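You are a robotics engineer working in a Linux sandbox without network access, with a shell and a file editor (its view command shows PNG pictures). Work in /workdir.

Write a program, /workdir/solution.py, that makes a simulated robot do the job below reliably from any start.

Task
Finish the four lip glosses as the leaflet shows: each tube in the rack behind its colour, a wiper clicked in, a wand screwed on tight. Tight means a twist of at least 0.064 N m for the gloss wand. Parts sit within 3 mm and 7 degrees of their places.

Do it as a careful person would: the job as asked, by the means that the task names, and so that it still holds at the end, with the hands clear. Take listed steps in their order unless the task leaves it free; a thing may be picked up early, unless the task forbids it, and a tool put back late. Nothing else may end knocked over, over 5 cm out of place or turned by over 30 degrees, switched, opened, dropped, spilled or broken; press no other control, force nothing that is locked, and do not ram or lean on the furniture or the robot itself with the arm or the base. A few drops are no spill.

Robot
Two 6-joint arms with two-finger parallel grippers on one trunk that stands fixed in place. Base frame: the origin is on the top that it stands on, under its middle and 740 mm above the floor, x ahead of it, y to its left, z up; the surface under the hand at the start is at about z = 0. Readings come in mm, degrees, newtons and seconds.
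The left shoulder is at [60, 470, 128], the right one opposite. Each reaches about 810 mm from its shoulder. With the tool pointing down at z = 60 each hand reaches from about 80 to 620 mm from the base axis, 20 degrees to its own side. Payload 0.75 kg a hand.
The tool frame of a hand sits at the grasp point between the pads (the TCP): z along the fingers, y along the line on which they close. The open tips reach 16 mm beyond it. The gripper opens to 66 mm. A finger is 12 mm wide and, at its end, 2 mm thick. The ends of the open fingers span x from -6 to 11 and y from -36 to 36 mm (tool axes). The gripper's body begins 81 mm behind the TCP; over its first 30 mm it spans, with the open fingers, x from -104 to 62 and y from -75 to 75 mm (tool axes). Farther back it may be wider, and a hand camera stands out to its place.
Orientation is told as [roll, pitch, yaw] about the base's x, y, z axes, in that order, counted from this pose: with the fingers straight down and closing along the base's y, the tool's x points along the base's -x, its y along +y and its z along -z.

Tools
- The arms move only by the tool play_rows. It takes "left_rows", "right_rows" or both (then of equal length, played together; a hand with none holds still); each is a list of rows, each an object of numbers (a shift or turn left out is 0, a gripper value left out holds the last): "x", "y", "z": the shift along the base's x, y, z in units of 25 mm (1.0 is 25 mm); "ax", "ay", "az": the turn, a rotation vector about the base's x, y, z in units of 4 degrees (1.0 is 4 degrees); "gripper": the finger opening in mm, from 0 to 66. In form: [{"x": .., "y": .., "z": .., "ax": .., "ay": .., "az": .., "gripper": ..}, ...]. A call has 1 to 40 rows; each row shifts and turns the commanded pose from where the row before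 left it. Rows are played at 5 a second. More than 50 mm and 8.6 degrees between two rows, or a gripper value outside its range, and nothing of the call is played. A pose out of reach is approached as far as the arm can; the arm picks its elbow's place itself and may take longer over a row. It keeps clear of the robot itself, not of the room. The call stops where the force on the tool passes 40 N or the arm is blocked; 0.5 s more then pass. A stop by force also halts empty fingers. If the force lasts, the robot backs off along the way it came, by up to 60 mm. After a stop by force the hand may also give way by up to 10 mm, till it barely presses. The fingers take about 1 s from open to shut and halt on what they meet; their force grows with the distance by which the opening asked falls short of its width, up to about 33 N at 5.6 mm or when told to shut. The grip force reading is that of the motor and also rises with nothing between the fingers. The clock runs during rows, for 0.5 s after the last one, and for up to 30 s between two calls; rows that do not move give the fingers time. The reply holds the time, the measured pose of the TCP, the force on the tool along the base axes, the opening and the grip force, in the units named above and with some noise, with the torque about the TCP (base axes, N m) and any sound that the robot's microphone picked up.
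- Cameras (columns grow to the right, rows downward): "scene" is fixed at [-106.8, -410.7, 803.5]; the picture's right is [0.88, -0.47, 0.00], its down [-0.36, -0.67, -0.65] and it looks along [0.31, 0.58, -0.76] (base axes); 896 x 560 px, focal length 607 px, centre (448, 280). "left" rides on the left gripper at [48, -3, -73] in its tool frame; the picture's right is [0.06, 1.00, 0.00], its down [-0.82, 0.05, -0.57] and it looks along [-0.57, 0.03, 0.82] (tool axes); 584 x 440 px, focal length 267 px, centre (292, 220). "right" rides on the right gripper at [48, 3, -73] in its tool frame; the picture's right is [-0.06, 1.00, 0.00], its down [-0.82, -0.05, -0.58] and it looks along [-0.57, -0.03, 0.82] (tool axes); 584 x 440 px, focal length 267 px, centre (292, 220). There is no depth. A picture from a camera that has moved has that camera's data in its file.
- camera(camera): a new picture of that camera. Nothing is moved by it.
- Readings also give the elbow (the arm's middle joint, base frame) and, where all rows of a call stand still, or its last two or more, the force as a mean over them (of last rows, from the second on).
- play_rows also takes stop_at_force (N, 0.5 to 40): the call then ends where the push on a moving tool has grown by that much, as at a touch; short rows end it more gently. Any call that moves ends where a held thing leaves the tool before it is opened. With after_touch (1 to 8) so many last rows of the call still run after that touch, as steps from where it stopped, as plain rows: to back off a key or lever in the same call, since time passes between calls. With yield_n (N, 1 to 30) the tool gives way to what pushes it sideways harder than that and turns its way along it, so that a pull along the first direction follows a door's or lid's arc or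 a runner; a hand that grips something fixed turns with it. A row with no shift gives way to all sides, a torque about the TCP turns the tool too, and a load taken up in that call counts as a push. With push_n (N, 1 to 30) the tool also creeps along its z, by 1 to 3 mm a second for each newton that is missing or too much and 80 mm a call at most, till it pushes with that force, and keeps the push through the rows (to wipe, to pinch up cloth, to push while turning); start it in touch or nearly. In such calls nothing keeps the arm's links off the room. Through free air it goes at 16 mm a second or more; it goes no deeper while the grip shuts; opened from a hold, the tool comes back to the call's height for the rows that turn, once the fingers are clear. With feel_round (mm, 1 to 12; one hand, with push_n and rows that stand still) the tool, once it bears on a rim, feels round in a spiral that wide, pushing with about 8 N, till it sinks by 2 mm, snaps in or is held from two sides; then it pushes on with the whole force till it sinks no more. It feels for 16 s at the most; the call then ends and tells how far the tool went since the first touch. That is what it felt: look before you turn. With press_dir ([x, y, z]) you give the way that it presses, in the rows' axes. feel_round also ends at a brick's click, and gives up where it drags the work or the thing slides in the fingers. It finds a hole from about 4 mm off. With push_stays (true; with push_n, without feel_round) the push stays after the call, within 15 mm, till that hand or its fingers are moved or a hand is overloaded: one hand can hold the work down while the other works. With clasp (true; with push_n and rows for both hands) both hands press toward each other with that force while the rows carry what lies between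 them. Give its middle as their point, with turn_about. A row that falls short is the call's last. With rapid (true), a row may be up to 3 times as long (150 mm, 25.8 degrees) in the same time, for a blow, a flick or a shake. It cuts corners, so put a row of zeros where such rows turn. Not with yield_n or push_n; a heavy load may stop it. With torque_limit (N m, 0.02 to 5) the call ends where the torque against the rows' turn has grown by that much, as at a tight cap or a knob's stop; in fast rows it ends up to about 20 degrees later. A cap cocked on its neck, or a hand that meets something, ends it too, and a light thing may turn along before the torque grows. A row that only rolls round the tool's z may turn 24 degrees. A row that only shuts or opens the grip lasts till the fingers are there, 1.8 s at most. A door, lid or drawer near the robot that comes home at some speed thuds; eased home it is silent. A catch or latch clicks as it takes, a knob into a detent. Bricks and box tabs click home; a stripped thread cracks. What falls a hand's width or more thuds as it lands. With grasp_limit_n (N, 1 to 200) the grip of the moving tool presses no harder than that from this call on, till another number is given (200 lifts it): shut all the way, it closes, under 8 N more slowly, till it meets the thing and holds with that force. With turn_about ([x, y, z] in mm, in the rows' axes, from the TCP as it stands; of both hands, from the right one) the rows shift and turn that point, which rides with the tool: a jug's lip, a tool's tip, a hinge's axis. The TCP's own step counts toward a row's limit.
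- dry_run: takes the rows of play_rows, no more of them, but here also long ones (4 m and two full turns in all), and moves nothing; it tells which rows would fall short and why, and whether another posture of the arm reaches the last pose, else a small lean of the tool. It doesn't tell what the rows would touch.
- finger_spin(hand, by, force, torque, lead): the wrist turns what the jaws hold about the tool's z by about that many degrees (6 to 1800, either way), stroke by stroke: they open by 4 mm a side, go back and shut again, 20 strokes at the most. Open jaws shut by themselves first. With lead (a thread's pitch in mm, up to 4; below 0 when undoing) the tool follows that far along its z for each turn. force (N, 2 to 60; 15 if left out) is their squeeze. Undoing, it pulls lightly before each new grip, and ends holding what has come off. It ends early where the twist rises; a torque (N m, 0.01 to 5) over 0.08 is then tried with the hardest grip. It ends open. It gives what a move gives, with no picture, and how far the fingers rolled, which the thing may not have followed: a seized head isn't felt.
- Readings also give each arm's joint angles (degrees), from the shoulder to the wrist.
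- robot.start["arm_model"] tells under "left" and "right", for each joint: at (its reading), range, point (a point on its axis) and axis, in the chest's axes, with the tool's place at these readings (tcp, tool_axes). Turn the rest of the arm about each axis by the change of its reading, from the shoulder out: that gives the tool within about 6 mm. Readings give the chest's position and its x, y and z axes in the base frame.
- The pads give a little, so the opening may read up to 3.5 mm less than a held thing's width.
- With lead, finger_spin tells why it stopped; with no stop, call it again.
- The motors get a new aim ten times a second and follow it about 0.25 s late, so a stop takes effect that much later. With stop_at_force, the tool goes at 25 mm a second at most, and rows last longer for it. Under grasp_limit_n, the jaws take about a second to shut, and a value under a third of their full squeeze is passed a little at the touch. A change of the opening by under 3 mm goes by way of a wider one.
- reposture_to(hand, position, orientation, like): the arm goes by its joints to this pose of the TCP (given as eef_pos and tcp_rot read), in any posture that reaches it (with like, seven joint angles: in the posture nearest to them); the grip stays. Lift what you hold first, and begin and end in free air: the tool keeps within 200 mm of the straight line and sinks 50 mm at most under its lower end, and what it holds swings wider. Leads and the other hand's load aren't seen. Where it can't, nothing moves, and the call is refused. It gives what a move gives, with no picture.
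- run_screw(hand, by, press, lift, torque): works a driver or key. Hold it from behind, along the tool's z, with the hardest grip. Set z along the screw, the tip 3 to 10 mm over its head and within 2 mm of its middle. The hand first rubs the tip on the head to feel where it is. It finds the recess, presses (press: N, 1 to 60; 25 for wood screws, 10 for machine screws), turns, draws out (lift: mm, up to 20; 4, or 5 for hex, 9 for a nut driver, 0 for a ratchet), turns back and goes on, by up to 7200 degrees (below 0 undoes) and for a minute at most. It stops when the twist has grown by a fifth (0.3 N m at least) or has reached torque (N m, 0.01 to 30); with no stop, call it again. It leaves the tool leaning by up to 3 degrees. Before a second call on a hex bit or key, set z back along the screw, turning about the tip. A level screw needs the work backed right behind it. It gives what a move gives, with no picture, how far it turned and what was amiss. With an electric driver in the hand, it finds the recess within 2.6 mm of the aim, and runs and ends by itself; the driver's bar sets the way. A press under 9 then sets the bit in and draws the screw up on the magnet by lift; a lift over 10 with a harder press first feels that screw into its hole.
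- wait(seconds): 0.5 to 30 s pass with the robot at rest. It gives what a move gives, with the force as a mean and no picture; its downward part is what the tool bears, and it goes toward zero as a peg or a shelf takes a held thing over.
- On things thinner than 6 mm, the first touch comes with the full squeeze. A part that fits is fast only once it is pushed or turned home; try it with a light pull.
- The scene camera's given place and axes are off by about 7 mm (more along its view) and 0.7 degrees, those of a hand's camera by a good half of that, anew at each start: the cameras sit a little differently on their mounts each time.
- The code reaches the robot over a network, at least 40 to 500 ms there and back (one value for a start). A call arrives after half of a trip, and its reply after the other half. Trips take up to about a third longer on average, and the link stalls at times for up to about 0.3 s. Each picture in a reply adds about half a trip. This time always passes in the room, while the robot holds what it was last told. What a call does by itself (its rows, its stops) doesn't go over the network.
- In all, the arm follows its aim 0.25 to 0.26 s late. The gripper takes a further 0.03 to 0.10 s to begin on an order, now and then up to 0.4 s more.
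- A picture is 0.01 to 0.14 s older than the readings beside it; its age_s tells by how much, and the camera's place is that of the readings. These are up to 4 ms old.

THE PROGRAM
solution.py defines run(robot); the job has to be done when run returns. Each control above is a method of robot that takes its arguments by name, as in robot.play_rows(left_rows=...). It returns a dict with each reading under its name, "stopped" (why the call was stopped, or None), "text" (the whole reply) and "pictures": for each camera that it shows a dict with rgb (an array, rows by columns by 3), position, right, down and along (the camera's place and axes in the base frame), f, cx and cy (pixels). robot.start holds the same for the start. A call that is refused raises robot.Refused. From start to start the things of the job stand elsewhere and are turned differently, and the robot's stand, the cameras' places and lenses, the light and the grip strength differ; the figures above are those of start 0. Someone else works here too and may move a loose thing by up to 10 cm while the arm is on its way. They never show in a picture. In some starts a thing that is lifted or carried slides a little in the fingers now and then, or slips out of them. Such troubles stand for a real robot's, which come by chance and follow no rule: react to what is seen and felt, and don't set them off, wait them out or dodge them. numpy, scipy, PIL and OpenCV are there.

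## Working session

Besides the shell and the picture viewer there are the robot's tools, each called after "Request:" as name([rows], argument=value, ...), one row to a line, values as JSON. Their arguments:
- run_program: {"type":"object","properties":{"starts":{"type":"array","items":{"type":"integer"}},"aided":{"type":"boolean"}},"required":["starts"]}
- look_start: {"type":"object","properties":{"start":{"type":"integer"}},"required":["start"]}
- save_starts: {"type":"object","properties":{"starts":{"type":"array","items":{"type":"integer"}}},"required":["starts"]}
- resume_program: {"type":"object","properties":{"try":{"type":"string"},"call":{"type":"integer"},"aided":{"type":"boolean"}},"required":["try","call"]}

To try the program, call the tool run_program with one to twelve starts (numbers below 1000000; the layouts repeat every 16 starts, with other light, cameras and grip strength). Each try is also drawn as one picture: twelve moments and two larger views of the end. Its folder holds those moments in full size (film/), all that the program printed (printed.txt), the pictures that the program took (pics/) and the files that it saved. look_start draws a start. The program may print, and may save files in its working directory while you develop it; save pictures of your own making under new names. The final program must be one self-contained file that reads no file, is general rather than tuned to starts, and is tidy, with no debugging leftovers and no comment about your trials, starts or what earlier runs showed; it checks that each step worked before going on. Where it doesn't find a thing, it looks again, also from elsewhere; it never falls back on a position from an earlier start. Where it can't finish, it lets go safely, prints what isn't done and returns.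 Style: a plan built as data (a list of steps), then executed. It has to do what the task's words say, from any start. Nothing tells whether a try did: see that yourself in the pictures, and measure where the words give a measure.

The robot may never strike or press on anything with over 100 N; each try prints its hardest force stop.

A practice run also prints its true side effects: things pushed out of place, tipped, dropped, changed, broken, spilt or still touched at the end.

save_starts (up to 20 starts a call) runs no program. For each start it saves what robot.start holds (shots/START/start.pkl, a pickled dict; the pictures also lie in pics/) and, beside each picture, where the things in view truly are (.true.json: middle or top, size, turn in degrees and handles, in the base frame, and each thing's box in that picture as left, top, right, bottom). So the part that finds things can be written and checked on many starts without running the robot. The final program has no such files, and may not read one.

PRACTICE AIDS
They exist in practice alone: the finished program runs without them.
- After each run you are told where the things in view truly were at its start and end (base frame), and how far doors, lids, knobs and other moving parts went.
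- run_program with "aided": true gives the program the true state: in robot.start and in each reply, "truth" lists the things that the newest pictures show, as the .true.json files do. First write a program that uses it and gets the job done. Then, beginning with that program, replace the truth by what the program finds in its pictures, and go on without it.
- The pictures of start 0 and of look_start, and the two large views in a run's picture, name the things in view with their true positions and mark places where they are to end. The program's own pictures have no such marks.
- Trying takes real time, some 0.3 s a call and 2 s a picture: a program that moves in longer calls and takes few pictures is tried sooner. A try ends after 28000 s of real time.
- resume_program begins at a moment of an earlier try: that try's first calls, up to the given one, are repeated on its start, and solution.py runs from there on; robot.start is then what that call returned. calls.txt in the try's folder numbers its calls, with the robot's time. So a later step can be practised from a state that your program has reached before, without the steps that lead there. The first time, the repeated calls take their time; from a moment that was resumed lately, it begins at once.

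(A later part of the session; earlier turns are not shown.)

```bash
cd /workdir/dev; cat build.py rec.py rp.py vw.py t3.py; cat e6.py
```

```text
import glob,sys
def source():
    return '\n\n'.join(open(f).read() for f in sorted(glob.glob('/workdir/src/*.py')))
if __name__=='__main__':
    s=source(); open('/workdir/dev/gloss.py','w').write(s)
    if len(sys.argv)>1:
        t='' if sys.argv[1]=='final' else '\n\n'+open('/workdir/dev/rec.py').read()+'\n\n'+open(sys.argv[1]).read()
        open('/workdir/solution.py','w').write(s+t)
    compile(s,'gloss','exec'); print(len(s.split('\n')),'lines')
import pickle as _pk, time as _tm, traceback as _tb
np.set_printoptions(precision=2,suppress=True,linewidth=190)
class Rec:
    def __init__(s,robot):
        s._r=robot; s.start=robot.start; s.Refused=robot.Refused; s.log=[]; s.notes=[]; s.truth=robot.start.get('truth'); s.t0=_tm.time(); s.time=0
        s.start=dict(robot.start); s.start.pop('truth',None)
    def __getattr__(s,name):
        def f(**k):
            r=getattr(s._r,name)(**k); d=dict(r)
            if 'time_s' in d: s.time=d['time_s']
            if d.get('truth'): s.truth=d['truth']
            if d.get('pictures'):
                d['pictures']={c:{**p,'rgb':cv2.imencode('.png',np.ascontiguousarray(p['rgb']),[cv2.IMWRITE_PNG_COMPRESSION,1])[1]} for c,p in d['pictures'].items()}
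            s.log.append((name,k,d)); r=dict(r); r.pop('truth',None); return r
        return f
    def note(s,*a): s.notes.append((len(s.log),)+a)
    def save(s):
        _pk.dump(dict(start=s._r.start,log=s.log,notes=s.notes),open('rec.pkl','wb')); print('real %.0f cpu %.0f robot %.0f calls %d'%(_tm.time()-s.t0,_tm.process_time(),s.time,len(s.log)))
import pickle,glob,sys
import gloss
from gloss import *
from sheet import sheet,lab
np.set_printoptions(precision=2,suppress=True,linewidth=190)
def path(r): return r if '/' in r else '/workdir/runs/'+r
def load(r): return pickle.load(open(path(r)+'/rec.pkl','rb'))
def decode(d):
    d=dict(d); d['pictures']={c:{**p,'rgb':cv2.imdecode(p['rgb'],1)} for c,p in d['pictures'].items()}; return d
class Fake:
    def __init__(s,D): s.start=D['start']; s.next=None
    def camera(s,camera): return s.next
def views(r):
    D=load(r); F=Fake(D); A={h:Arm(F,h) for h in('left','right')}; V=[]; tags={n[0]:n[3] for n in D['notes'] if n[1]=='view'}
    for i,(name,k,d) in enumerate(D['log']):
        if name=='camera':
            F.next=decode(d); v=A[k['camera']].look(); v.tag=tags.get(i+1,''); v.truth=d.get('truth',[]); v.i=i; V.append(v)
        elif 'left_eef_pos' in d:
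            for a in A.values(): a.read(d)
    return A,V,D
def u8(v): return np.clip(v.rgb*1.15,0,255).astype('u1')
def zoom(v,P,k=4,w=70,dots=(),raw=False):
    c=v.pixels(np.array(P,float)); x,y=(c-w).round().astype(int)
    im=cv2.warpAffine(u8(v),np.array([[k,0,-x*k+(k-1)/2],[0,k,-y*k+(k-1)/2]],float),(2*w*k,2*w*k),flags=cv2.INTER_CUBIC)
    for px,col in dots:
        for u in np.atleast_2d(px):
            q=((u-[x,y])*k+(k-1)/2)
            if np.abs(q).max()<5000: cv2.circle(im,tuple(q.round().astype(int).tolist()),1,col,-1)
    return im
def outl(v,shape,pose): return np.vstack([v.pixels(v.outline(pose.outer(s[0]))[0]) for s in shape])
def things(V,name):
    T=[]
    for v in V:
        for t in v.truth:
            if name in t['name'] and not any(norm(np.array(u['centre'])-t['centre'])<8 for u in T): T.append(t)
    return T
def tpose(t): return Pose([t['centre'][0],t['centre'][1],0],about_z(t['yaw']))
from rp import *
def views2(r):
    A,V,D=views(r); E={n[0]-1:n[4] for n in D['notes'] if n[1]=='view'}
    for v in V:
        if v.i in E: v.arm.errors=E[v.i]
        v.aim(); v.aim=lambda:None
    return A,V,D
if __name__=='__main__':
    A,V,D=views2(sys.argv[1]); a,b=int(sys.argv[2]),int(sys.argv[3])
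    x0,x1,y0,y1=(eval(sys.argv[4]) if len(sys.argv)>4 else (140,440,0,300))
    sheet([lab(u8(v)[y0:y1,x0:x1],f'{v.i+1} {v.tag}') for v in V if a<=v.i+1<=b],'/tmp/s.png',int(sys.argv[5]) if len(sys.argv)>5 else 6,float(sys.argv[6]) if len(sys.argv)>6 else 1)
from t2 import *
import os
def cal(r):
    f=f'/tmp/cal_{r}.pkl'
    if not os.path.exists(f):
        A,V,C,order=calib(r); t=things(V,'rack')[0]; x=C.placements[-1]
        pickle.dump(({h:a.errors for h,a in A.items()},x),open(f,'wb'))
    E,x=pickle.load(open(f,'rb')); A,V,D=views(r)
    for h in A: A[h].errors=E[h]
    for v in V: v.aim()
    return A,V,Pose([x[0],x[1],0],about_z(x[2]))
def aimed(v,name):
    L=[t for t in v.truth if name in t['name']]
    return min(L,key=lambda t:norm(v.pixels(np.array(t['centre'],float))-[292,110]))
if __name__=='__main__':
  ims=[]
  for r in sys.argv[4:]:
    A,V,rack=cal('012_start'+r)
    for v in V:
        if v.tag==sys.argv[1]:
            t=aimed(v,v.tag); ims.append(lab(zoom(v,t['centre'],int(sys.argv[2]),int(sys.argv[3])),f"{r}/{v.i} z{t['centre'][2]:.0f} t{t['tilt']}"))
  sheet(ims,'/tmp/s.png',6)
NECK=[(ring(8.2,0),light),(ring(5.4,0),dark)]
WIP=[(ring(7.35,0,-3),white),(ring(5.4,0),dark)]
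CAP=[(ring(11.5,-1.3,-36),copper)]
def aimat(c,f,l,d,off=13):
    ax=hand_axes(f,l); ray=ax@[-np.sin(np.radians(off)),0,np.cos(np.radians(off))]
    return Pose(c-d*ray-ax@[48,0,-73],ax)
def run(robot):
    r=Rec(robot)
    try:
        A={h:Arm(r,h) for h in('left','right')}; L,R=A.values(); C=Calibration([L,R]); S={}; T={}
        def shot(a,tag):
            v=a.look(); r.note('view',a.name,tag,a.errors)
            for t in r.truth:
                if not any(u['name']==t['name'] and norm(np.array(u['centre'])-t['centre'])<8 for u in T.values()): T[len(T)]=t
            return v
        def rack(v):
            v.aim(); f=find_rack(v,S.get('order'))
            if f:
                pose,S['order'],model,px=f; C.see(v,'rack',pose,model,px); v.aim(); S['rack']=lay_flat(model,v.hit(px,27))[0]
            return f
        def tr(name,near):
            t=min([t for t in r.truth if name in t['name']],key=lambda t:norm(np.array(t['centre'])-near)); return t['centre'],t['yaw'],t['tilt'],t['foot_top_z']
        def say(tag,a): a.reply.get('heard') and print(tag,a.reply['heard'])
        def say2(tag,a): print('%4d %-16s'%(len(r.log),tag),a.pose().outer([0,0,16]),'w %.1f'%a.width,'F',a.force,a.reply['stopped'] or '',a.reply['text'][a.reply['text'].find('ound'):][:60] if 'ound' in a.reply['text'] else '')
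        def travel(a,g,z=150,width=None):
            p=a.pose()
            if p.place[2]<z: a.go(Pose(at_height(p.place,z),p.axes))
            a.go(Pose(at_height(g.place,max(z,g.place[2])),g.axes),width=width)
            if g.place[2]<z: a.go(g)
        park=lambda a:Pose([250,a.side*420,280],hand_axes(0))
        for a in A.values(): a.go(Pose(at_height(a.pose().place,270)+[-30,a.side*40,0],hand_axes(0)))
        for a in A.values(): a.go(park(a))
        for a in A.values():
            vs=[]
            for p,l in(((330,300,250),-20),((230,130,250),-15),((280,110,250),-8)):
                a.go(Pose(np.array(p)*[1,a.side,1],hand_axes(0,l))); vs.append(shot(a,'survey'))
            C.see_fingers(vs)
            for v in vs: rack(v)
            c=at_height(S['rack'].place,27); hd=heading(c-a.shoulder)
            for df,l,d in((0,10,230),(-60,0,250),(60,15,250),(100,0,270),(0,-20,260)):
                for dl in(0,10,20,30):
                    g=aimat(c,hd+a.side*df,l+dl,d)
                    if a.joints_for(g) is not None and g.place[0]<380: a.go(g); rack(shot(a,'rack')); break
            a.go(park(a))
        k=min(range(4),key=lambda k:max(norm(S['rack'].outer(POCKETS[k])-a.shoulder) for a in A.values())); col=S['order'][k]; print(col,S['rack'].outer(POCKETS[k]))
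        def seek(v,shape,c,z):
            res=[fit([v],shape,Pose(at_height(c,z)+[dx,dy,0]),[4,4,0,0,0,0],(8,5,3,2)) for dx in(-8,-4,0,4,8) for dy in(-4,0,4)]
            p,s=max(res,key=lambda x:x[1]); return p.place
        def inhand(a,shape,H,tag):
            v=shot(a,tag); p,s=fit([v],shape,v.tool@H,[2,1,2,0,4,0],(8,5,3,2)); H2=v.tool.inverse()@p
            return v,H
        def lower(a,g,pt,steps,**o):
            for dz in steps:
                gg=g.shifted([0,0,dz]); a.play(np.linspace(a.q,a.joints_for(gg,a.q),4)[1:],**o); say('lower %g'%dz,a)
        import os; mode=(int(os.getcwd().split('start')[-1])//16)%3
        t=[t for t in T.values() if t['name'].startswith(col)][0]; a=L
        f=wrap(t['yaw']+90,90); c=at_height(t['centre'],64)
        travel(a,Pose(c+[0,0,55],hand_axes(f)),width=40); c=seek(shot(a,'tube'),NECK,c,64)
        ax=hand_axes(f); g=Pose(c+[0,0,-28]-ax@[3.5,0,16],ax)
        a.settle(g.shifted([0,0,34]),across=1,height=2); a.go(g,step=12); a.settle(g,across=.8,height=1); say('at tube',a); a.grip(0); say('gripped',a); C.touched()
        H=a.pose().inverse()@Pose(c,about_z(f)); H.place[1]=0; v,H=inhand(a,NECK,H,'held0')
        a.go(a.pose().shifted([0,0,20]),step=10); a.go(a.pose().shifted([0,0,70])); v,H=inhand(a,NECK,H,'held1'); print(tr(col,a.pose().place))
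        ry=heading(S['rack'].axes[:,0]); hd=heading(S['rack'].outer(POCKETS[k])-a.shoulder); f=hd+wrap(ry-hd,90)
        goal=lambda dz:Pose(S['rack'].outer(POCKETS[k])+[0,0,59+dz],about_z(f))@H.inverse()
        travel(a,goal(50)); v,H=inhand(a,NECK,H,'held2'); print('      rack',bool(rack(v)))
        a.go(goal(20)); v,H=inhand(a,NECK,H,'held3'); print('      rack',bool(rack(v)))
        pt=H.outer([0,0,-59])
        for off in ((2.5,0),(-2.5,0),(0,2.5),(0,-2.5),(2.5,2.5)):
            o=about_z(f)@np.r_[off,0]; a.go(goal(8).shifted(o),step=10); e=a.settle(goal(3).shifted(o),pt,.7,1); t0=r.time
            rel=lambda:(about_z(-f)@-a.miss(goal(0),pt)[:3]).round(1)
            if mode==0:
                a.call('play_rows',left_rows=[{'x':0}]*10,push_n=6,feel_round=4); a.lead=np.zeros(6); print(off,'%.1f'%e,rel(),a.force,'%.0f s'%(r.time-t0),(a.reply['stopped'] or '')[:110])
            else:
                for i in range(6):
                    gg=goal(-7 if i==0 else rel()[2]-5).shifted(o); q=a.joints_for(gg,a.q)
                    if i==0: a.play(np.linspace(a.q,q,4)[1:])
                    else:
                        R_=2+2*i; ang=np.linspace(0,2*np.pi,9); P=np.c_[R_*np.cos(ang),R_*np.sin(ang),0*ang]; P=np.vstack([[0,0,0],P,[0,0,-1]]); P[1:,2]-=2
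                        a.call('play_rows',left_rows=[dict(zip('xyz',(d/25).tolist())) for d in np.diff(P,axis=0)]+[{'x':0}])
                    print(off,i,rel(),a.force)
                    if rel()[2]<-5: break
                a.lead=np.zeros(6)
            a.go(Pose(a.pose().place+[0,0,12-rel()[2]],a.pose().axes),step=8); shot(a,'out'); print('     ',tr(col,a.pose().place),tr('rack',a.pose().place)[:2])
        a.go(goal(8),step=10); print('settle',a.settle(goal(3),pt,.7,1)); say('over pocket',a)
        a.call('play_rows',left_rows=[{'x':0}]*10,push_n=6,feel_round=4); a.lead=np.zeros(6); shot(a,'in'); print(tr(col,a.pose().place)); a.grip(34); say('open',a); C.touched()
        a.go(a.pose().shifted([0,0,60])); v=shot(a,'placed'); print(tr(col,a.pose().place),tr('rack',a.pose().place)); rack(v)
        top=tr(col,a.pose().place)[3][1]; n=seek(v,NECK,S['rack'].outer(POCKETS[k]),top); print('neck - pocket',n-S['rack'].outer(POCKETS[k]))
        # wiper
        t=[t for t in T.values() if 'wiper' in t['name'] and t['centre'][2]==21][0]; c=at_height(t['centre'],27); f=-5; ax=hand_axes(f)
        travel(a,Pose(c+[0,0,60],ax),width=28); c=seek(shot(a,'wiper'),WIP,c,27)
        g=Pose(c+[0,0,-3.5]-ax@[3.5,0,16],ax); a.settle(g.shifted([0,0,12]),across=1,height=2); a.settle(g,across=.7,height=.6); say('at wiper',a); a.grip(0,grasp_limit_n=12); say('gripped',a)
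        H=a.pose().inverse()@Pose(c,about_z(f)); H.place[1]=0; v,H=inhand(a,WIP,H,'held0')
        a.go(a.pose().shifted([0,0,15]),step=8); say('lifted',a); a.go(a.pose().shifted([0,0,70])); v,H=inhand(a,WIP,H,'held1'); print(tr('wiper',a.pose().place))
        f=hd; goal=lambda dz:Pose(n+[0,0,12+dz],about_z(f))@H.inverse()
        travel(a,goal(30)); v,H=inhand(a,WIP,H,'held2'); rack(v); n=seek(v,NECK,n,top)
        pt=H.outer([0,0,-12]); print('settle',a.settle(goal(8),pt,1,1.5,3)); v,H=inhand(a,WIP,H,'held3'); print('settle',a.settle(goal(1),pt,.5,.7,3)); say('over neck',a)
        lower(a,goal(0),pt,(-2,-5,-8)); v,H=inhand(a,WIP,H,'held4'); print(tr('wiper',a.pose().place)); a.grip(24); say('open',a); C.touched()
        a.go(a.pose().shifted([0,0,25])); v=shot(a,'dropped'); print(tr('wiper',a.pose().place))
        ax=hand_axes(f); a.grip(6); g=Pose(n+[0,0,16]-ax@[3.5,0,16],ax); a.settle(g,(0,0,16),.8,1.5); say('over',a)
        for i in range(5):
            a.call('play_rows',left_rows=[{'z':-.16}]*2+[{'x':0}]*2); say('press',a)
        a.lead=np.zeros(6); shot(a,'pressed'); print(tr('wiper',a.pose().place))
        a.call('play_rows',left_rows=[{'z':1}]*3); say('up',a); a.grip(40); shot(a,'pressed'); print(tr('wiper',a.pose().place),tr('rack',n))
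        travel(a,park(a))
        # wand
        a=R; t=[t for t in T.values() if t['name']=='gloss wand' and t['centre'][2]==52][0]; c=at_height(t['centre'],91); f=0; ax=hand_axes(f)
        travel(a,Pose(c+[0,0,55],ax),width=40); c=seek(shot(a,'wand'),CAP,c,91)
        g=Pose(c+[0,0,-24]-ax@[0,0,16],ax); a.settle(g.shifted([0,0,30]),across=1,height=2); a.go(g,step=12); a.settle(g,across=.7,height=1); say('at wand',a); a.grip(0); say('gripped',a)
        H=a.pose().inverse()@Pose(c,about_z(f)); H.place[1]=0; v,H=inhand(a,CAP,H,'held0')
        a.go(a.pose().shifted([0,0,55]),step=8); say('lifted',a); v,H=inhand(a,CAP,H,'held1'); print(tr('gloss wand',a.pose().place))
        f=heading(n-a.shoulder); top=top+3; n=at_height(n,top); goal=lambda dz:Pose(n+[0,0,78+dz],about_z(f))@H.inverse()
        travel(a,goal(30),180); v,H=inhand(a,CAP,H,'held2'); rack(v); n=seek(v,WIP,n,top)
        pt=H.outer([0,0,-78]); print('settle',a.settle(goal(4),pt,.7,1.5)); say('over',a); shot(a,'over')
        lower(a,goal(0),pt,(-6,-14,-25,-38,-44,-48)); shot(a,'in'); print(tr('gloss wand',n+[0,0,-10]),tr('rack',n))
        import os; mode=(int(os.getcwd().split('start')[-1])//16)%3
        sg=np.sign(a.chain.axes[5]@a.chain.tool.axis); print('mode',mode,'sense',sg,a.q)
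        def st(tag):
            rep=a.reply; tq=np.array(rep['right_ft_torque'])@a.reading.axis; shot(a,tag); w=tr('gloss wand',n+[0,0,-10]); t=tr(col,n); k=tr('rack',n)
            print('%-12s q6 %6.1f tip'%(tag,a.q[5]),a.pose().outer([0,0,16]).round(1),'w %.1f T %.2f Fz %.0f'%(a.width,tq,a.force[2]),'cap',w[1],w[2],w[3][1],'tube',t[1],'rack',k[0][:2],k[1],rep.get('heard') or '',(rep['stopped'] or '')[:30])
        def roll(by,step=8,**o):
            q=a.q.copy(); q[5]+=sg*by; return a.play(np.linspace(a.q,q,int(abs(by)/step)+2)[1:],**o)
        def regrip(top,limit):
            a.grip(31,grasp_limit_n=200); roll(-150-sg*a.q[5]); p=a.pose(); ax=swing(p.axis,-UP)@p.axes
            g=Pose(at_height(n,top-20)-ax@[0,0,16],ax)
            for i in range(3):
                if norm(a.miss(g,(0,0,16))[:3])<1: break
                a.play([a.joints_for(g,a.q)])
            a.grip(0,grasp_limit_n=limit); st('grip %g'%limit)
        cap=lambda:tr('gloss wand',n+[0,0,-10])
        for by in (300,300,85):
            regrip(cap()[3][1],200)
            if by==300: roll(150); st('roll')
            roll(min(by,150)); st('roll')
        def fine(by,count):
            out=[]
            for i in range(count):
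                ax=a.chain.aim(a.q).axis; a.call('play_rows',right_rows=[dict(zip(('ax','ay','az'),(ax*by/4).tolist()))]*1+[{'x':0}]); tq=np.array(a.reply['right_ft_torque'])@a.reading.axis; q=a.q[5]; h=a.reply.get('heard')
                if i%2: shot(a,'fine'); out.append('%.1f %.2f %d/%d%s'%(q,tq,(cap()[1]-tr(col,n)[1])%360,tr('rack',n)[1],h or ''))
                else: out.append('%.1f %.2f%s'%(q,tq,h or ''))
                if abs(tq)>.42: break
            print(' | '.join(out))
        fine(1.5,34); fine(-1,24)
        a.grip(35,grasp_limit_n=200); a.call('play_rows',right_rows=[{'z':1}]*3); shot(a,'done')
    except Exception: _tb.print_exc()
    finally:
        r.save()
```

```bash
cd /workdir/dev; cat e3.py t15.py; cat e5.py | head -120; cat t17.py t18.py
```

```text
NECK=[(ring(8.2,0),light),(ring(5.4,0),dark)]
WIP=[(ring(7.35,0,-3),white),(ring(5.4,0),dark)]
CAP=[(ring(11.5,-1.3,-36),copper)]
def aimat(c,f,l,d,off=13):
    ax=hand_axes(f,l); ray=ax@[-np.sin(np.radians(off)),0,np.cos(np.radians(off))]
    return Pose(c-d*ray-ax@[48,0,-73],ax)
def run(robot):
    r=Rec(robot)
    try:
        A={h:Arm(r,h) for h in('left','right')}; L,R=A.values(); C=Calibration([L,R]); S={}; T={}
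        def shot(a,tag):
            v=a.look(); r.note('view',a.name,tag,a.errors)
            for t in r.truth:
                if not any(u['name']==t['name'] and norm(np.array(u['centre'])-t['centre'])<8 for u in T.values()): T[len(T)]=t
            return v
        def rack(v):
            v.aim(); f=find_rack(v,S.get('order'))
            if f:
                pose,S['order'],model,px=f; C.see(v,'rack',pose,model,px); v.aim(); S['rack']=lay_flat(model,v.hit(px,27))[0]
            return f
        def tr(name,near):
            t=min([t for t in r.truth if name in t['name']],key=lambda t:norm(np.array(t['centre'])-near)); return t['centre'],t['yaw'],t['tilt'],t['foot_top_z']
        def say(tag,a): print('%4d %-16s'%(len(r.log),tag),a.pose().outer([0,0,16]),'w %.1f'%a.width,'F',a.force,a.reply['stopped'] or '',a.reply['text'][a.reply['text'].find('ound'):][:60] if 'ound' in a.reply['text'] else '')
        def travel(a,g,z=150,width=None):
            p=a.pose()
            if p.place[2]<z: a.go(Pose(at_height(p.place,z),p.axes))
            a.go(Pose(at_height(g.place,max(z,g.place[2])),g.axes),width=width)
            if g.place[2]<z: a.go(g)
        park=lambda a:Pose([250,a.side*420,280],hand_axes(0))
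        for a in A.values(): a.go(Pose(at_height(a.pose().place,270)+[-30,a.side*40,0],hand_axes(0)))
        for a in A.values(): a.go(park(a))
        for a in A.values():
            vs=[]
            for p,l in(((330,300,250),-20),((230,130,250),-15),((280,110,250),-8)):
                a.go(Pose(np.array(p)*[1,a.side,1],hand_axes(0,l))); vs.append(shot(a,'survey'))
            C.see_fingers(vs)
            for v in vs: rack(v)
            c=at_height(S['rack'].place,27); hd=heading(c-a.shoulder)
            for df,l,d in((0,10,230),(-60,0,250),(60,15,250),(100,0,270),(0,-20,260)):
                for dl in(0,10,20,30):
                    g=aimat(c,hd+a.side*df,l+dl,d)
                    if a.joints_for(g) is not None and g.place[0]<380: a.go(g); rack(shot(a,'rack')); break
            a.go(park(a))
        k=min(range(4),key=lambda k:max(norm(S['rack'].outer(POCKETS[k])-a.shoulder) for a in A.values())); col=S['order'][k]; print(col,S['rack'].outer(POCKETS[k]))
        def seek(v,shape,c,z):
            res=[fit([v],shape,Pose(at_height(c,z)+[dx,dy,0]),[4,4,0,0,0,0],(8,5,3,2)) for dx in(-8,-4,0,4,8) for dy in(-4,0,4)]
            p,s=max(res,key=lambda x:x[1]); print('      seek',p.place,'%.2f'%s); return p.place
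        def inhand(a,shape,H,tag):
            v=shot(a,tag); p,s=fit([v],shape,v.tool@H,[2,1,2,0,4,0],(8,5,3,2)); H2=v.tool.inverse()@p
            print('      inhand',H.place,'->',H2.place,turn_of(H.axes.T@H2.axes),'%.2f'%s); return v,H2
        def lower(a,g,pt,steps,**o):
            for dz in steps:
                gg=g.shifted([0,0,dz]); a.play(np.linspace(a.q,a.joints_for(gg,a.q),4)[1:],**o); say('lower %g'%dz,a); print('                      miss',a.miss(gg,pt)[:3])
        # tube
        t=[t for t in T.values() if t['name'].startswith(col)][0]; a=L
        f=wrap(t['yaw']+90,90); c=at_height(t['centre'],64)
        travel(a,Pose(c+[0,0,55],hand_axes(f)),width=40); c=seek(shot(a,'tube'),NECK,c,64)
        ax=hand_axes(f); g=Pose(c+[0,0,-28]-ax@[3.5,0,16],ax)
        a.settle(g.shifted([0,0,34]),across=1,height=2); a.go(g,step=12); a.settle(g,across=.8,height=1); say('at tube',a); a.grip(0); say('gripped',a); C.touched()
        H=a.pose().inverse()@Pose(c,about_z(f)); H.place[1]=0; v,H=inhand(a,NECK,H,'held0')
        a.go(a.pose().shifted([0,0,20]),step=10); a.go(a.pose().shifted([0,0,70])); v,H=inhand(a,NECK,H,'held1'); print(tr(col,a.pose().place))
        ry=heading(S['rack'].axes[:,0]); hd=heading(S['rack'].outer(POCKETS[k])-a.shoulder); f=hd+wrap(ry-hd,90)
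        goal=lambda dz:Pose(S['rack'].outer(POCKETS[k])+[0,0,59+dz],about_z(f))@H.inverse()
        travel(a,goal(50)); v,H=inhand(a,NECK,H,'held2'); print('      rack',bool(rack(v)))
        a.go(goal(20)); v,H=inhand(a,NECK,H,'held3'); print('      rack',bool(rack(v)))
        pt=H.outer([0,0,-59]); print('settle',a.settle(goal(3),pt,.7,1)); say('over pocket',a)
        lower(a,goal(0),pt,(-6,-18,-24,-28)); shot(a,'in'); print(tr(col,a.pose().place)); a.grip(34); say('open',a); C.touched()
        a.go(a.pose().shifted([0,0,60])); v=shot(a,'placed'); print(tr(col,a.pose().place),tr('rack',a.pose().place)); rack(v)
        top=tr(col,a.pose().place)[3][1]; n=seek(v,NECK,S['rack'].outer(POCKETS[k]),top); print('neck - pocket',n-S['rack'].outer(POCKETS[k]))
        # wiper
        t=[t for t in T.values() if 'wiper' in t['name'] and t['centre'][2]==21][0]; c=at_height(t['centre'],27); f=-5; ax=hand_axes(f)
        travel(a,Pose(c+[0,0,60],ax),width=28); c=seek(shot(a,'wiper'),WIP,c,27)
        g=Pose(c+[0,0,-3.5]-ax@[3.5,0,16],ax); a.settle(g.shifted([0,0,12]),across=1,height=2); a.settle(g,across=.7,height=.6); say('at wiper',a); a.grip(0,grasp_limit_n=12); say('gripped',a)
        H=a.pose().inverse()@Pose(c,about_z(f)); H.place[1]=0; v,H=inhand(a,WIP,H,'held0')
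        a.go(a.pose().shifted([0,0,15]),step=8); say('lifted',a); a.go(a.pose().shifted([0,0,70])); v,H=inhand(a,WIP,H,'held1'); print(tr('wiper',a.pose().place))
        f=hd; goal=lambda dz:Pose(n+[0,0,12+dz],about_z(f))@H.inverse()
        travel(a,goal(30)); v,H=inhand(a,WIP,H,'held2'); rack(v); n=seek(v,NECK,n,top)
        pt=H.outer([0,0,-12]); print('settle',a.settle(goal(8),pt,1,1.5,3)); v,H=inhand(a,WIP,H,'held3'); print('settle',a.settle(goal(1),pt,.5,.7,3)); say('over neck',a)
        lower(a,goal(0),pt,(-2,-5,-8)); v,H=inhand(a,WIP,H,'held4'); print(tr('wiper',a.pose().place)); a.grip(24); say('open',a); C.touched()
        a.go(a.pose().shifted([0,0,25])); v=shot(a,'dropped'); print(tr('wiper',a.pose().place))
        ax=hand_axes(f); a.grip(9); g=Pose(n+[0,0,16]-ax@[3.5,0,16],ax); a.settle(g,(0,0,16),.8,1.5); say('over',a)
        for i in range(5):
            a.call('play_rows',left_rows=[{'z':-.16}]*2+[{'x':0}]*2); say('press',a); print('                     ',a.reply.get('left_mean force'),[k for k in a.reply if 'ound' in k])
        print(a.reply['text']); a.lead=np.zeros(6); shot(a,'pressed'); print(tr('wiper',a.pose().place))
        a.call('play_rows',left_rows=[{'z':1}]*3); say('up',a); a.grip(40); shot(a,'pressed'); print(tr('wiper',a.pose().place),tr('rack',n))
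        travel(a,park(a))
        # wand
        a=R; t=[t for t in T.values() if t['name']=='gloss wand' and t['centre'][2]==52][0]; c=at_height(t['centre'],91); f=0; ax=hand_axes(f)
        travel(a,Pose(c+[0,0,55],ax),width=40); c=seek(shot(a,'wand'),CAP,c,91)
        g=Pose(c+[0,0,-24]-ax@[0,0,16],ax); a.settle(g.shifted([0,0,30]),across=1,height=2); a.go(g,step=12); a.settle(g,across=.7,height=1); say('at wand',a); a.grip(0); say('gripped',a)
        H=a.pose().inverse()@Pose(c,about_z(f)); H.place[1]=0; v,H=inhand(a,CAP,H,'held0')
        a.go(a.pose().shifted([0,0,55]),step=8); say('lifted',a); v,H=inhand(a,CAP,H,'held1'); print(tr('gloss wand',a.pose().place))
        f=heading(n-a.shoulder); top=top+3; n=at_height(n,top); goal=lambda dz:Pose(n+[0,0,78+dz],about_z(f))@H.inverse()
        travel(a,goal(30),180); v,H=inhand(a,CAP,H,'held2'); rack(v); n=seek(v,WIP,n,top)
        pt=H.outer([0,0,-78]); print('settle',a.settle(goal(4),pt,.7,1.5)); say('over',a); shot(a,'over')
        lower(a,goal(0),pt,(-6,-14,-25,-38,-44,-50,-54)); shot(a,'in'); print(tr('gloss wand',n+[0,0,-10]),tr('rack',n))
        for i in range(2):
            a.call('finger_spin',hand='right',by=720,force=15,lead=2.5,torque=.075); say('spin',a); print(a.reply['text'][:500]); shot(a,'spun'); print(tr('gloss wand',n+[0,0,-10]),tr('rack',n),tr(col,n))
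        a.lead=np.zeros(6); a.go(a.pose().shifted([0,0,60])); shot(a,'done')
    except Exception: _tb.print_exc()
    finally:
        r.save()
from t3 import *
A,V,rack=cal('012_start'+sys.argv[1])
ims=[]
for v in V:
    if v.tag=='survey': ims.append(lab(u8(v)[:330],f'{v.arm.name} {v.i}'))
sheet(ims,'/tmp/s.png',3)
NECK=[(ring(8.2,0),light),(ring(5.4,0),dark)]
WIP=[(ring(7.35,0,-3),white),(ring(5.4,0),dark)]
CAP=[(ring(11.5,-1.3,-36),copper)]
def aimat(c,f,l,d,off=13):
    ax=hand_axes(f,l); ray=ax@[-np.sin(np.radians(off)),0,np.cos(np.radians(off))]
    return Pose(c-d*ray-ax@[48,0,-73],ax)
def run(robot):
    r=Rec(robot)
    try:
        A={h:Arm(r,h) for h in('left','right')}; L,R=A.values(); C=Calibration([L,R]); S={}; T={}
        def shot(a,tag):
            v=a.look(); r.note('view',a.name,tag,a.errors)
            for t in r.truth:
                if not any(u['name']==t['name'] and norm(np.array(u['centre'])-t['centre'])<8 for u in T.values()): T[len(T)]=t
            return v
        def rack(v):
            v.aim(); f=find_rack(v,S.get('order'))
            if f:
                pose,S['order'],model,px=f; C.see(v,'rack',pose,model,px); v.aim(); S['rack']=lay_flat(model,v.hit(px,27))[0]
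            return f
        def tr(name,near):
            t=min([t for t in r.truth if name in t['name']],key=lambda t:norm(np.array(t['centre'])-near)); return t['centre'],t['yaw'],t['tilt'],t['foot_top_z']
        def say(tag,a): a.reply.get('heard') and print(tag,a.reply['heard'])
        def say2(tag,a): print('%4d %-16s'%(len(r.log),tag),a.pose().outer([0,0,16]),'w %.1f'%a.width,'F',a.force,a.reply['stopped'] or '',a.reply['text'][a.reply['text'].find('ound'):][:60] if 'ound' in a.reply['text'] else '')
        def travel(a,g,z=150,width=None):
            p=a.pose()
            if p.place[2]<z: a.go(Pose(at_height(p.place,z),p.axes))
            a.go(Pose(at_height(g.place,max(z,g.place[2])),g.axes),width=width)
            if g.place[2]<z: a.go(g)
        park=lambda a:Pose([250,a.side*420,280],hand_axes(0))
        for a in A.values(): a.go(Pose(at_height(a.pose().place,270)+[-30,a.side*40,0],hand_axes(0)))
        for a in A.values(): a.go(park(a))
        for a in A.values():
            vs=[]
            for p,l in(((330,300,250),-20),((230,130,250),-15),((280,110,250),-8)):
                a.go(Pose(np.array(p)*[1,a.side,1],hand_axes(0,l))); vs.append(shot(a,'survey'))
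            C.see_fingers(vs)
            for v in vs: rack(v)
            c=at_height(S['rack'].place,27); hd=heading(c-a.shoulder)
            for df,l,d in((0,10,230),(-60,0,250),(60,15,250),(100,0,270),(0,-20,260)):
                for dl in(0,10,20,30):
                    g=aimat(c,hd+a.side*df,l+dl,d)
                    if a.joints_for(g) is not None and g.place[0]<380: a.go(g); rack(shot(a,'rack')); break
            a.go(park(a))
        k=min(range(4),key=lambda k:max(norm(S['rack'].outer(POCKETS[k])-a.shoulder) for a in A.values())); col=S['order'][k]; print(col,S['rack'].outer(POCKETS[k]))
        def seek(v,shape,c,z):
            res=[fit([v],shape,Pose(at_height(c,z)+[dx,dy,0]),[4,4,0,0,0,0],(8,5,3,2)) for dx in(-8,-4,0,4,8) for dy in(-4,0,4)]
            p,s=max(res,key=lambda x:x[1]); return p.place
        def inhand(a,shape,H,tag):
            v=shot(a,tag); p,s=fit([v],shape,v.tool@H,[2,1,2,0,4,0],(8,5,3,2)); H2=v.tool.inverse()@p
            return v,H
        def lower(a,g,pt,steps,**o):
            for dz in steps:
                gg=g.shifted([0,0,dz]); a.play(np.linspace(a.q,a.joints_for(gg,a.q),4)[1:],**o); say('lower %g'%dz,a)
        # tube
        t=[t for t in T.values() if t['name'].startswith(col)][0]; a=L
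        f=wrap(t['yaw']+90,90); c=at_height(t['centre'],64)
        travel(a,Pose(c+[0,0,55],hand_axes(f)),width=40); c=seek(shot(a,'tube'),NECK,c,64)
        ax=hand_axes(f); g=Pose(c+[0,0,-28]-ax@[3.5,0,16],ax)
        a.settle(g.shifted([0,0,34]),across=1,height=2); a.go(g,step=12); a.settle(g,across=.8,height=1); say('at tube',a); a.grip(0); say('gripped',a); C.touched()
        H=a.pose().inverse()@Pose(c,about_z(f)); H.place[1]=0; v,H=inhand(a,NECK,H,'held0')
        a.go(a.pose().shifted([0,0,20]),step=10); a.go(a.pose().shifted([0,0,70])); v,H=inhand(a,NECK,H,'held1'); print(tr(col,a.pose().place))
        ry=heading(S['rack'].axes[:,0]); hd=heading(S['rack'].outer(POCKETS[k])-a.shoulder); f=hd+wrap(ry-hd,90)
        goal=lambda dz:Pose(S['rack'].outer(POCKETS[k])+[0,0,59+dz],about_z(f))@H.inverse()
        travel(a,goal(50)); v,H=inhand(a,NECK,H,'held2'); print('      rack',bool(rack(v)))
        a.go(goal(20)); v,H=inhand(a,NECK,H,'held3'); print('      rack',bool(rack(v)))
        pt=H.outer([0,0,-59]); print('settle',a.settle(goal(3),pt,.7,1)); say('over pocket',a)
        lower(a,goal(0),pt,(-6,-18,-24,-28)); shot(a,'in'); print(tr(col,a.pose().place)); a.grip(34); say('open',a); C.touched()
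        a.go(a.pose().shifted([0,0,60])); v=shot(a,'placed'); print(tr(col,a.pose().place),tr('rack',a.pose().place)); rack(v)
        top=tr(col,a.pose().place)[3][1]; n=seek(v,NECK,S['rack'].outer(POCKETS[k]),top); print('neck - pocket',n-S['rack'].outer(POCKETS[k]))
        # wiper
        t=[t for t in T.values() if 'wiper' in t['name'] and t['centre'][2]==21][0]; c=at_height(t['centre'],27); f=-5; ax=hand_axes(f)
        travel(a,Pose(c+[0,0,60],ax),width=28); c=seek(shot(a,'wiper'),WIP,c,27)
        g=Pose(c+[0,0,-3.5]-ax@[3.5,0,16],ax); a.settle(g.shifted([0,0,12]),across=1,height=2); a.settle(g,across=.7,height=.6); say('at wiper',a); a.grip(0,grasp_limit_n=12); say('gripped',a)
        H=a.pose().inverse()@Pose(c,about_z(f)); H.place[1]=0; v,H=inhand(a,WIP,H,'held0')
        a.go(a.pose().shifted([0,0,15]),step=8); say('lifted',a); a.go(a.pose().shifted([0,0,70])); v,H=inhand(a,WIP,H,'held1'); print(tr('wiper',a.pose().place))
        f=hd; goal=lambda dz:Pose(n+[0,0,12+dz],about_z(f))@H.inverse()
        travel(a,goal(30)); v,H=inhand(a,WIP,H,'held2'); rack(v); n=seek(v,NECK,n,top)
        pt=H.outer([0,0,-12]); print('settle',a.settle(goal(8),pt,1,1.5,3)); v,H=inhand(a,WIP,H,'held3'); print('settle',a.settle(goal(1),pt,.5,.7,3)); say('over neck',a)
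        lower(a,goal(0),pt,(-2,-5,-8)); v,H=inhand(a,WIP,H,'held4'); print(tr('wiper',a.pose().place)); a.grip(24); say('open',a); C.touched()
        a.go(a.pose().shifted([0,0,25])); v=shot(a,'dropped'); print(tr('wiper',a.pose().place))
        ax=hand_axes(f); a.grip(6); g=Pose(n+[0,0,16]-ax@[3.5,0,16],ax); a.settle(g,(0,0,16),.8,1.5); say('over',a)
        for i in range(5):
            a.call('play_rows',left_rows=[{'z':-.16}]*2+[{'x':0}]*2); say('press',a)
        a.lead=np.zeros(6); shot(a,'pressed'); print(tr('wiper',a.pose().place))
        a.call('play_rows',left_rows=[{'z':1}]*3); say('up',a); a.grip(40); shot(a,'pressed'); print(tr('wiper',a.pose().place),tr('rack',n))
        travel(a,park(a))
        # wand
        a=R; t=[t for t in T.values() if t['name']=='gloss wand' and t['centre'][2]==52][0]; c=at_height(t['centre'],91); f=0; ax=hand_axes(f)
        travel(a,Pose(c+[0,0,55],ax),width=40); c=seek(shot(a,'wand'),CAP,c,91)
        g=Pose(c+[0,0,-24]-ax@[0,0,16],ax); a.settle(g.shifted([0,0,30]),across=1,height=2); a.go(g,step=12); a.settle(g,across=.7,height=1); say('at wand',a); a.grip(0); say('gripped',a)
        H=a.pose().inverse()@Pose(c,about_z(f)); H.place[1]=0; v,H=inhand(a,CAP,H,'held0')
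        a.go(a.pose().shifted([0,0,55]),step=8); say('lifted',a); v,H=inhand(a,CAP,H,'held1'); print(tr('gloss wand',a.pose().place))
        f=heading(n-a.shoulder); top=top+3; n=at_height(n,top); goal=lambda dz:Pose(n+[0,0,78+dz],about_z(f))@H.inverse()
        travel(a,goal(30),180); v,H=inhand(a,CAP,H,'held2'); rack(v); n=seek(v,WIP,n,top)
        pt=H.outer([0,0,-78]); print('settle',a.settle(goal(4),pt,.7,1.5)); say('over',a); shot(a,'over')
        lower(a,goal(0),pt,(-6,-14,-25,-38,-44,-48)); shot(a,'in'); print(tr('gloss wand',n+[0,0,-10]),tr('rack',n))
        import os; mode=(int(os.getcwd().split('start')[-1])//16)%3
        sg=np.sign(a.chain.axes[5]@a.chain.tool.axis); print('mode',mode,'sense',sg,a.q)
        def st(tag):
            rep=a.reply; tq=np.array(rep['right_ft_torque'])@a.reading.axis; shot(a,tag); w=tr('gloss wand',n+[0,0,-10]); t=tr(col,n); k=tr('rack',n)
            print('%-12s q6 %6.1f tip'%(tag,a.q[5]),a.pose().outer([0,0,16]).round(1),'w %.1f T %.2f Fz %.0f'%(a.width,tq,a.force[2]),'cap',w[1],w[2],w[3][1],'tube',t[1],'rack',k[0][:2],k[1],rep.get('heard') or '',(rep['stopped'] or '')[:30])
        def roll(by,step=8,**o):
            q=a.q.copy(); q[5]+=sg*by; return a.play(np.linspace(a.q,q,int(abs(by)/step)+2)[1:],**o)
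        def regrip(top,limit):
            a.grip(31,grasp_limit_n=200); roll(-150-sg*a.q[5]); p=a.pose(); ax=swing(p.axis,-UP)@p.axes
            g=Pose(at_height(n,top-20)-ax@[0,0,16],ax)
            for i in range(3):
                if norm(a.miss(g,(0,0,16))[:3])<1: break
                a.play([a.joints_for(g,a.q)])
            a.grip(0,grasp_limit_n=limit); st('grip %g'%limit)
        cap=lambda:tr('gloss wand',n+[0,0,-10])
        if mode==0:
            for i in range(4):
                regrip(cap()[3][1],6)
                for j in range(3): roll(100); st('roll')
            for lim in (9,12,16,22,33):
                regrip(cap()[3][1],lim)
                for j in range(2): roll(25,3); st('roll')
        if mode==1:
from vw import *
from t4 import offsets
kind=sys.argv[1]; CW,CT,CB=map(float,(sys.argv[2:] or [0,0,0]))
SH={'tube':([(ring(7.75,0),light),(ring(5.3,0),dark),(box((-CW,CW),(-CW,CW),(-CT,-CB)),vivid)],[3.5,0,-12],29.5,(2,75),21.2),
 'wiper':([(ring(7.25,0,-3),white),(np.vstack([ring(4.9,-3,-9.5),ring(3.3,-12)]),white),(ring(5.4,0),dark)],[3.5,0,12.5],6,(4,38),14.7),
 'wand':([(ring(11.3,-1.3,-36),glass),(ring(1.9,-36,-78),glass)],[0,0,-8],39,(2,75),21.8)}
shape,H0,half,z,w=SH[kind]; ims=[];O=[]
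for r in '014_start11 016_start11 016_start27 016_start43 017_start11 017_start27'.split():
    A,V,D=views2(r)
    for v in V:
        if v.tag in('held0','held1','held2','held3') and abs(v.width-w)<1.2 and (v.arm.name=='right')==(kind=='wand'):
            g=v.tool@Pose(H0,FINGERS_DOWN); p,s=fit([v],shape,g,[2,1,2,1,4,2],(8,5,3,2,2)); H=v.tool.inverse()@p; O.append(offsets([v],shape,p))
            t=min([t for t in v.truth if kind in t['name'] and 'tray' not in t['name']],key=lambda t:norm(np.array(t['centre'])-v.tool.place))
            print(r,v.tag,H.place,turn_of(FINGERS_DOWN@H.axes),'%.2f'%s,'centre err',p.outer([0,0,-half])-t['centre'],'tilt %.1f'%angle_between(p.axis,UP),t['tilt'])
            if v.tag in('held1','held3','held2'): ims.append(lab(zoom(v,p.outer([0,0,-half*.6]),*z,dots=[(outl(v,shape,p),(0,255,0))]),r[2:]+v.tag))
O=np.vstack(O)
for k in sorted(set(map(tuple,np.c_[O[:,0].round(0),(O[:,1]/6).round()*6]))):
    m=(O[:,0].round(0)==k[0])&((O[:,1]/6).round()*6==k[1])
    if m.sum()>40: print(np.array(k),m.sum(),'%.2f +- %.2f'%(np.median(O[m,2]),O[m,2].std()))
sheet(ims[:12],'/tmp/s.png',6)
from t4 import *
ims=[];O=[]
ch=eval(sys.argv[1])
shape=[(ring(11.3,-1.3,-36),ch),(ring(1.7,-37,-78),white if ch is copper else glass)]
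for r in '0 1 2 4 7 14 12 11'.split():
    for t,c,vs in groups(r,'gloss wand'):
        p,s=best(vs,shape,c,39,t['tilt'],[4,4,4,15,15,0]); O.append(offsets(vs,shape,p))
        print(r,t['centre'],t['tilt'],len(vs),'%.2f'%s,'off',p.outer([0,0,-39])-c,'tilt %.1f'%angle_between(p.axis,UP))
        for v in vs[:2]: ims.append(lab(zoom(v,p.outer([0,0,-30]),2,75,dots=[(outl(v,shape,p),(0,255,0))]),f'{r}/{v.i}'))
O=np.vstack(O)
for k in sorted(set(map(tuple,np.c_[O[:,0].round(0),(O[:,1]/6).round()*6]))):
    m=(O[:,0].round(0)==k[0])&((O[:,1]/6).round()*6==k[1])
    if m.sum()>25: print(np.array(k),m.sum(),'%.2f +- %.2f'%(np.median(O[m,2]),O[m,2].std()))
sheet(ims[:24],'/tmp/s.png',6)
```

View /workdir/start0/pics/000_scene.png

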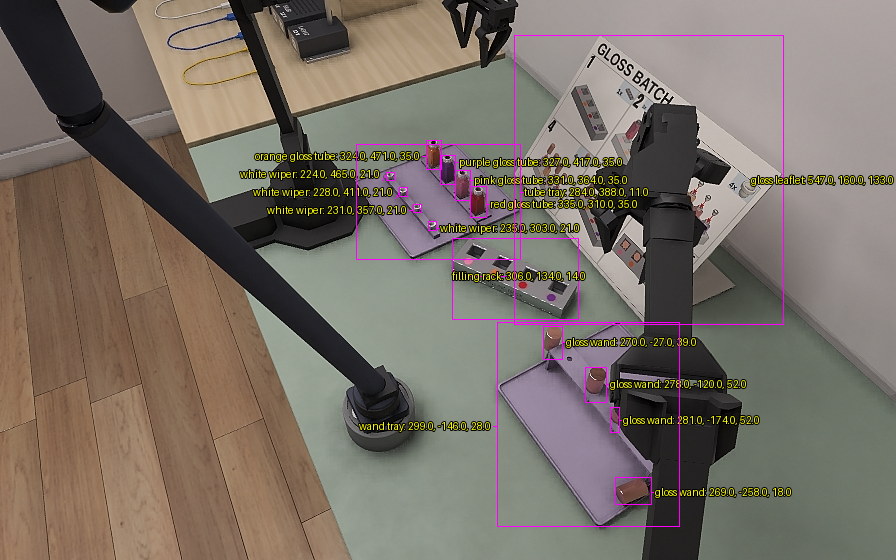

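```bash
cd /workdir/dev; cat t2.py t4.py sheet.py; python build.py; time python t15.py 0
```

```text
from rp import *
import time
def calib(r,verbose=False,tags=('survey','rack')):
    A,V,D=views(r); C=Calibration(list(A.values())); order=None
    rack=things(V,'rack')[0]
    for a in A.values(): C.see_fingers([v for v in V if v.tag=='survey' and v.arm is a])
    for v in V:
        v.aim(); n=len(C.rows[v.arm])
        nf=len(C.rows[v.arm])-n
        f=find_rack(v,order) if v.tag in tags else None
        if f:
            pose,order,model,px=f; C.see(v,'rack',pose,model,px); v.aim()
            p,g=lay_flat(model,v.hit(px,27))
        if verbose: print(v.i,v.arm.name,v.tag,'fing',nf,len(find_dots(v)),(len(model),order[0],tpose(rack).change_to(p)[[0,1,5]],'%.2f'%g,'cost %.1f'%C.cost,len(C.placements)) if f else None)
    for v in V: v.aim()
    return A,V,C,order
if __name__=='__main__':
  for r in sys.argv[1:]:
    t=time.time(); A,V,C,order=calib(r,len(sys.argv)==2)
    print(r,order,'cost %.1f'%C.cost,len(C.placements),C.placements[-1],things(V,'rack')[0]['centre'],'t %.1f'%(time.time()-t))
    for a in A.values():
        m=C.misses(a,a.errors,C.placements); f=C.rows[a][:,1]<0
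        print('   ',a.name,a.errors,'fing',f.sum(),'%.2f'%(m[f].std()*.6),'dots',(~f).sum(),'%.2f'%(m[~f].std()*.3))
from t3 import *
def tw(v,V,rack,t):  # truth -> calibrated frame
    return (rack@tpose(things(V,'rack')[0]).inverse()).outer(np.array(t['centre'],float))
def groups(r,tag):
    A,V,rack=cal('012_start'+r); G={}
    for v in V:
        if v.tag==tag: t=aimed(v,tag); G.setdefault(tuple(t['centre']),(t,tw(v,V,rack,t),[]))[2].append(v)
    return list(G.values())
def offsets(vs,shape,pose):
    out=[]
    for v in vs:
        p,px,n,_,_=v.trace(shape,pose,2); d=((px-v.pixels(pose.outer(p)))*n).sum(1)*v.camera.inner(pose.outer(p))[:,2]/v.focal; out.append(np.c_[np.hypot(p[:,0],p[:,1]),p[:,2],d])
    return np.vstack(out)
def best(vs,shape,c,half,tilt,spread):
    R=[]
    for az in (range(0,360,30) if tilt>30 else [0]):
        ax=about_z(az)@turn([0,tilt if tilt>30 else 0,0])
        for d in ((0,0,0),(3,0,0),(-3,0,0),(0,3,0),(0,-3,0)): R.append(fit(vs,shape,Pose(c+d+ax[:,2]*half,ax),spread,(8,6,4,3,2,2)))
    return max(R,key=lambda x:x[1])
if __name__=='__main__':
  ims=[];O=[]
  if sys.argv[1]=='wiper':
    shape=[(ring(7.25,0,-3),white),(np.vstack([ring(4.9,-3,-9.5),ring(3.3,-12)]),white),(ring(5.4,0),dark)]; half=6; z=(5,28); runs='1 7 12 11 0 2'
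  elif sys.argv[1]=='gloss wand':
    shape=[(ring(11.5,0,-36),copper)]; half=39; z=(2,75); runs='0 1 2 4 7 14 12'
  else:
    shape=[(ring(8.2,0),light),(ring(5.4,0),dark)]; half=29.5; z=(3,48); runs='0 1 2 4 7 14 12 11'
  for r in runs.split():
    for t,c,vs in groups(r,sys.argv[1]):
        p,s=best(vs,shape,c,half,t['tilt'],[4,4,4,15,15,0]); o=offsets(vs,shape,p); O.append(o)
        print(r,t['centre'],t['tilt'],len(vs),'%.2f'%s,'top',p.place,'off',p.outer([0,0,-half])-c,'tilt %.1f'%angle_between(p.axis,UP))
        for v in vs[:2]: ims.append(lab(zoom(v,p.outer([0,0,-half*.4]),*z,dots=[(outl(v,shape,p),(0,255,0))]),f'{r}/{v.i}'))
  O=np.vstack(O)
  for k in sorted(set(map(tuple,np.c_[O[:,0].round(0),(O[:,1]/1.5).round()*1.5]))):
    m=(O[:,0].round(0)==k[0])&((O[:,1]/1.5).round()*1.5==k[1])
    if m.sum()>25: print(np.array(k),m.sum(),'%.2f +- %.2f'%(np.median(O[m,2]),O[m,2].std()))
  sheet(ims[:24],'/tmp/s.png',6)
import pickle,sys,cv2,numpy as np
def sheet(ims,out,cols=3,scale=1):
    H=max(i.shape[0] for i in ims);W=max(i.shape[1] for i in ims)
    ims=[np.pad(i,((0,H-i.shape[0]),(0,W-i.shape[1]),(0,0))) for i in ims]
    while len(ims)%cols: ims.append(np.zeros_like(ims[0]))
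    m=np.vstack([np.hstack(ims[i:i+cols]) for i in range(0,len(ims),cols)])
    if scale!=1: m=cv2.resize(m,None,fx=scale,fy=scale,interpolation=cv2.INTER_AREA if scale<1 else cv2.INTER_CUBIC)
    cv2.imwrite(out,m[:,:,::-1])
def lab(im,t):
    im=np.ascontiguousarray(im).copy(); cv2.putText(im,t,(4,im.shape[0]-8),0,.55,(255,255,0),1,cv2.LINE_AA); return im
if __name__=='__main__':
    S=pickle.load(open(sys.argv[1]+'/shots.pkl','rb'))['shots']
    idx=eval(sys.argv[2])
    sheet([lab(S[i]['rgb'],f"{i} {S[i]['tag']}") for i in idx],'/tmp/s.png',int(sys.argv[3]) if len(sys.argv)>3 else 3)
706 lines
real	0m3.422s
user	0m3.204s
sys	0m0.400s
```

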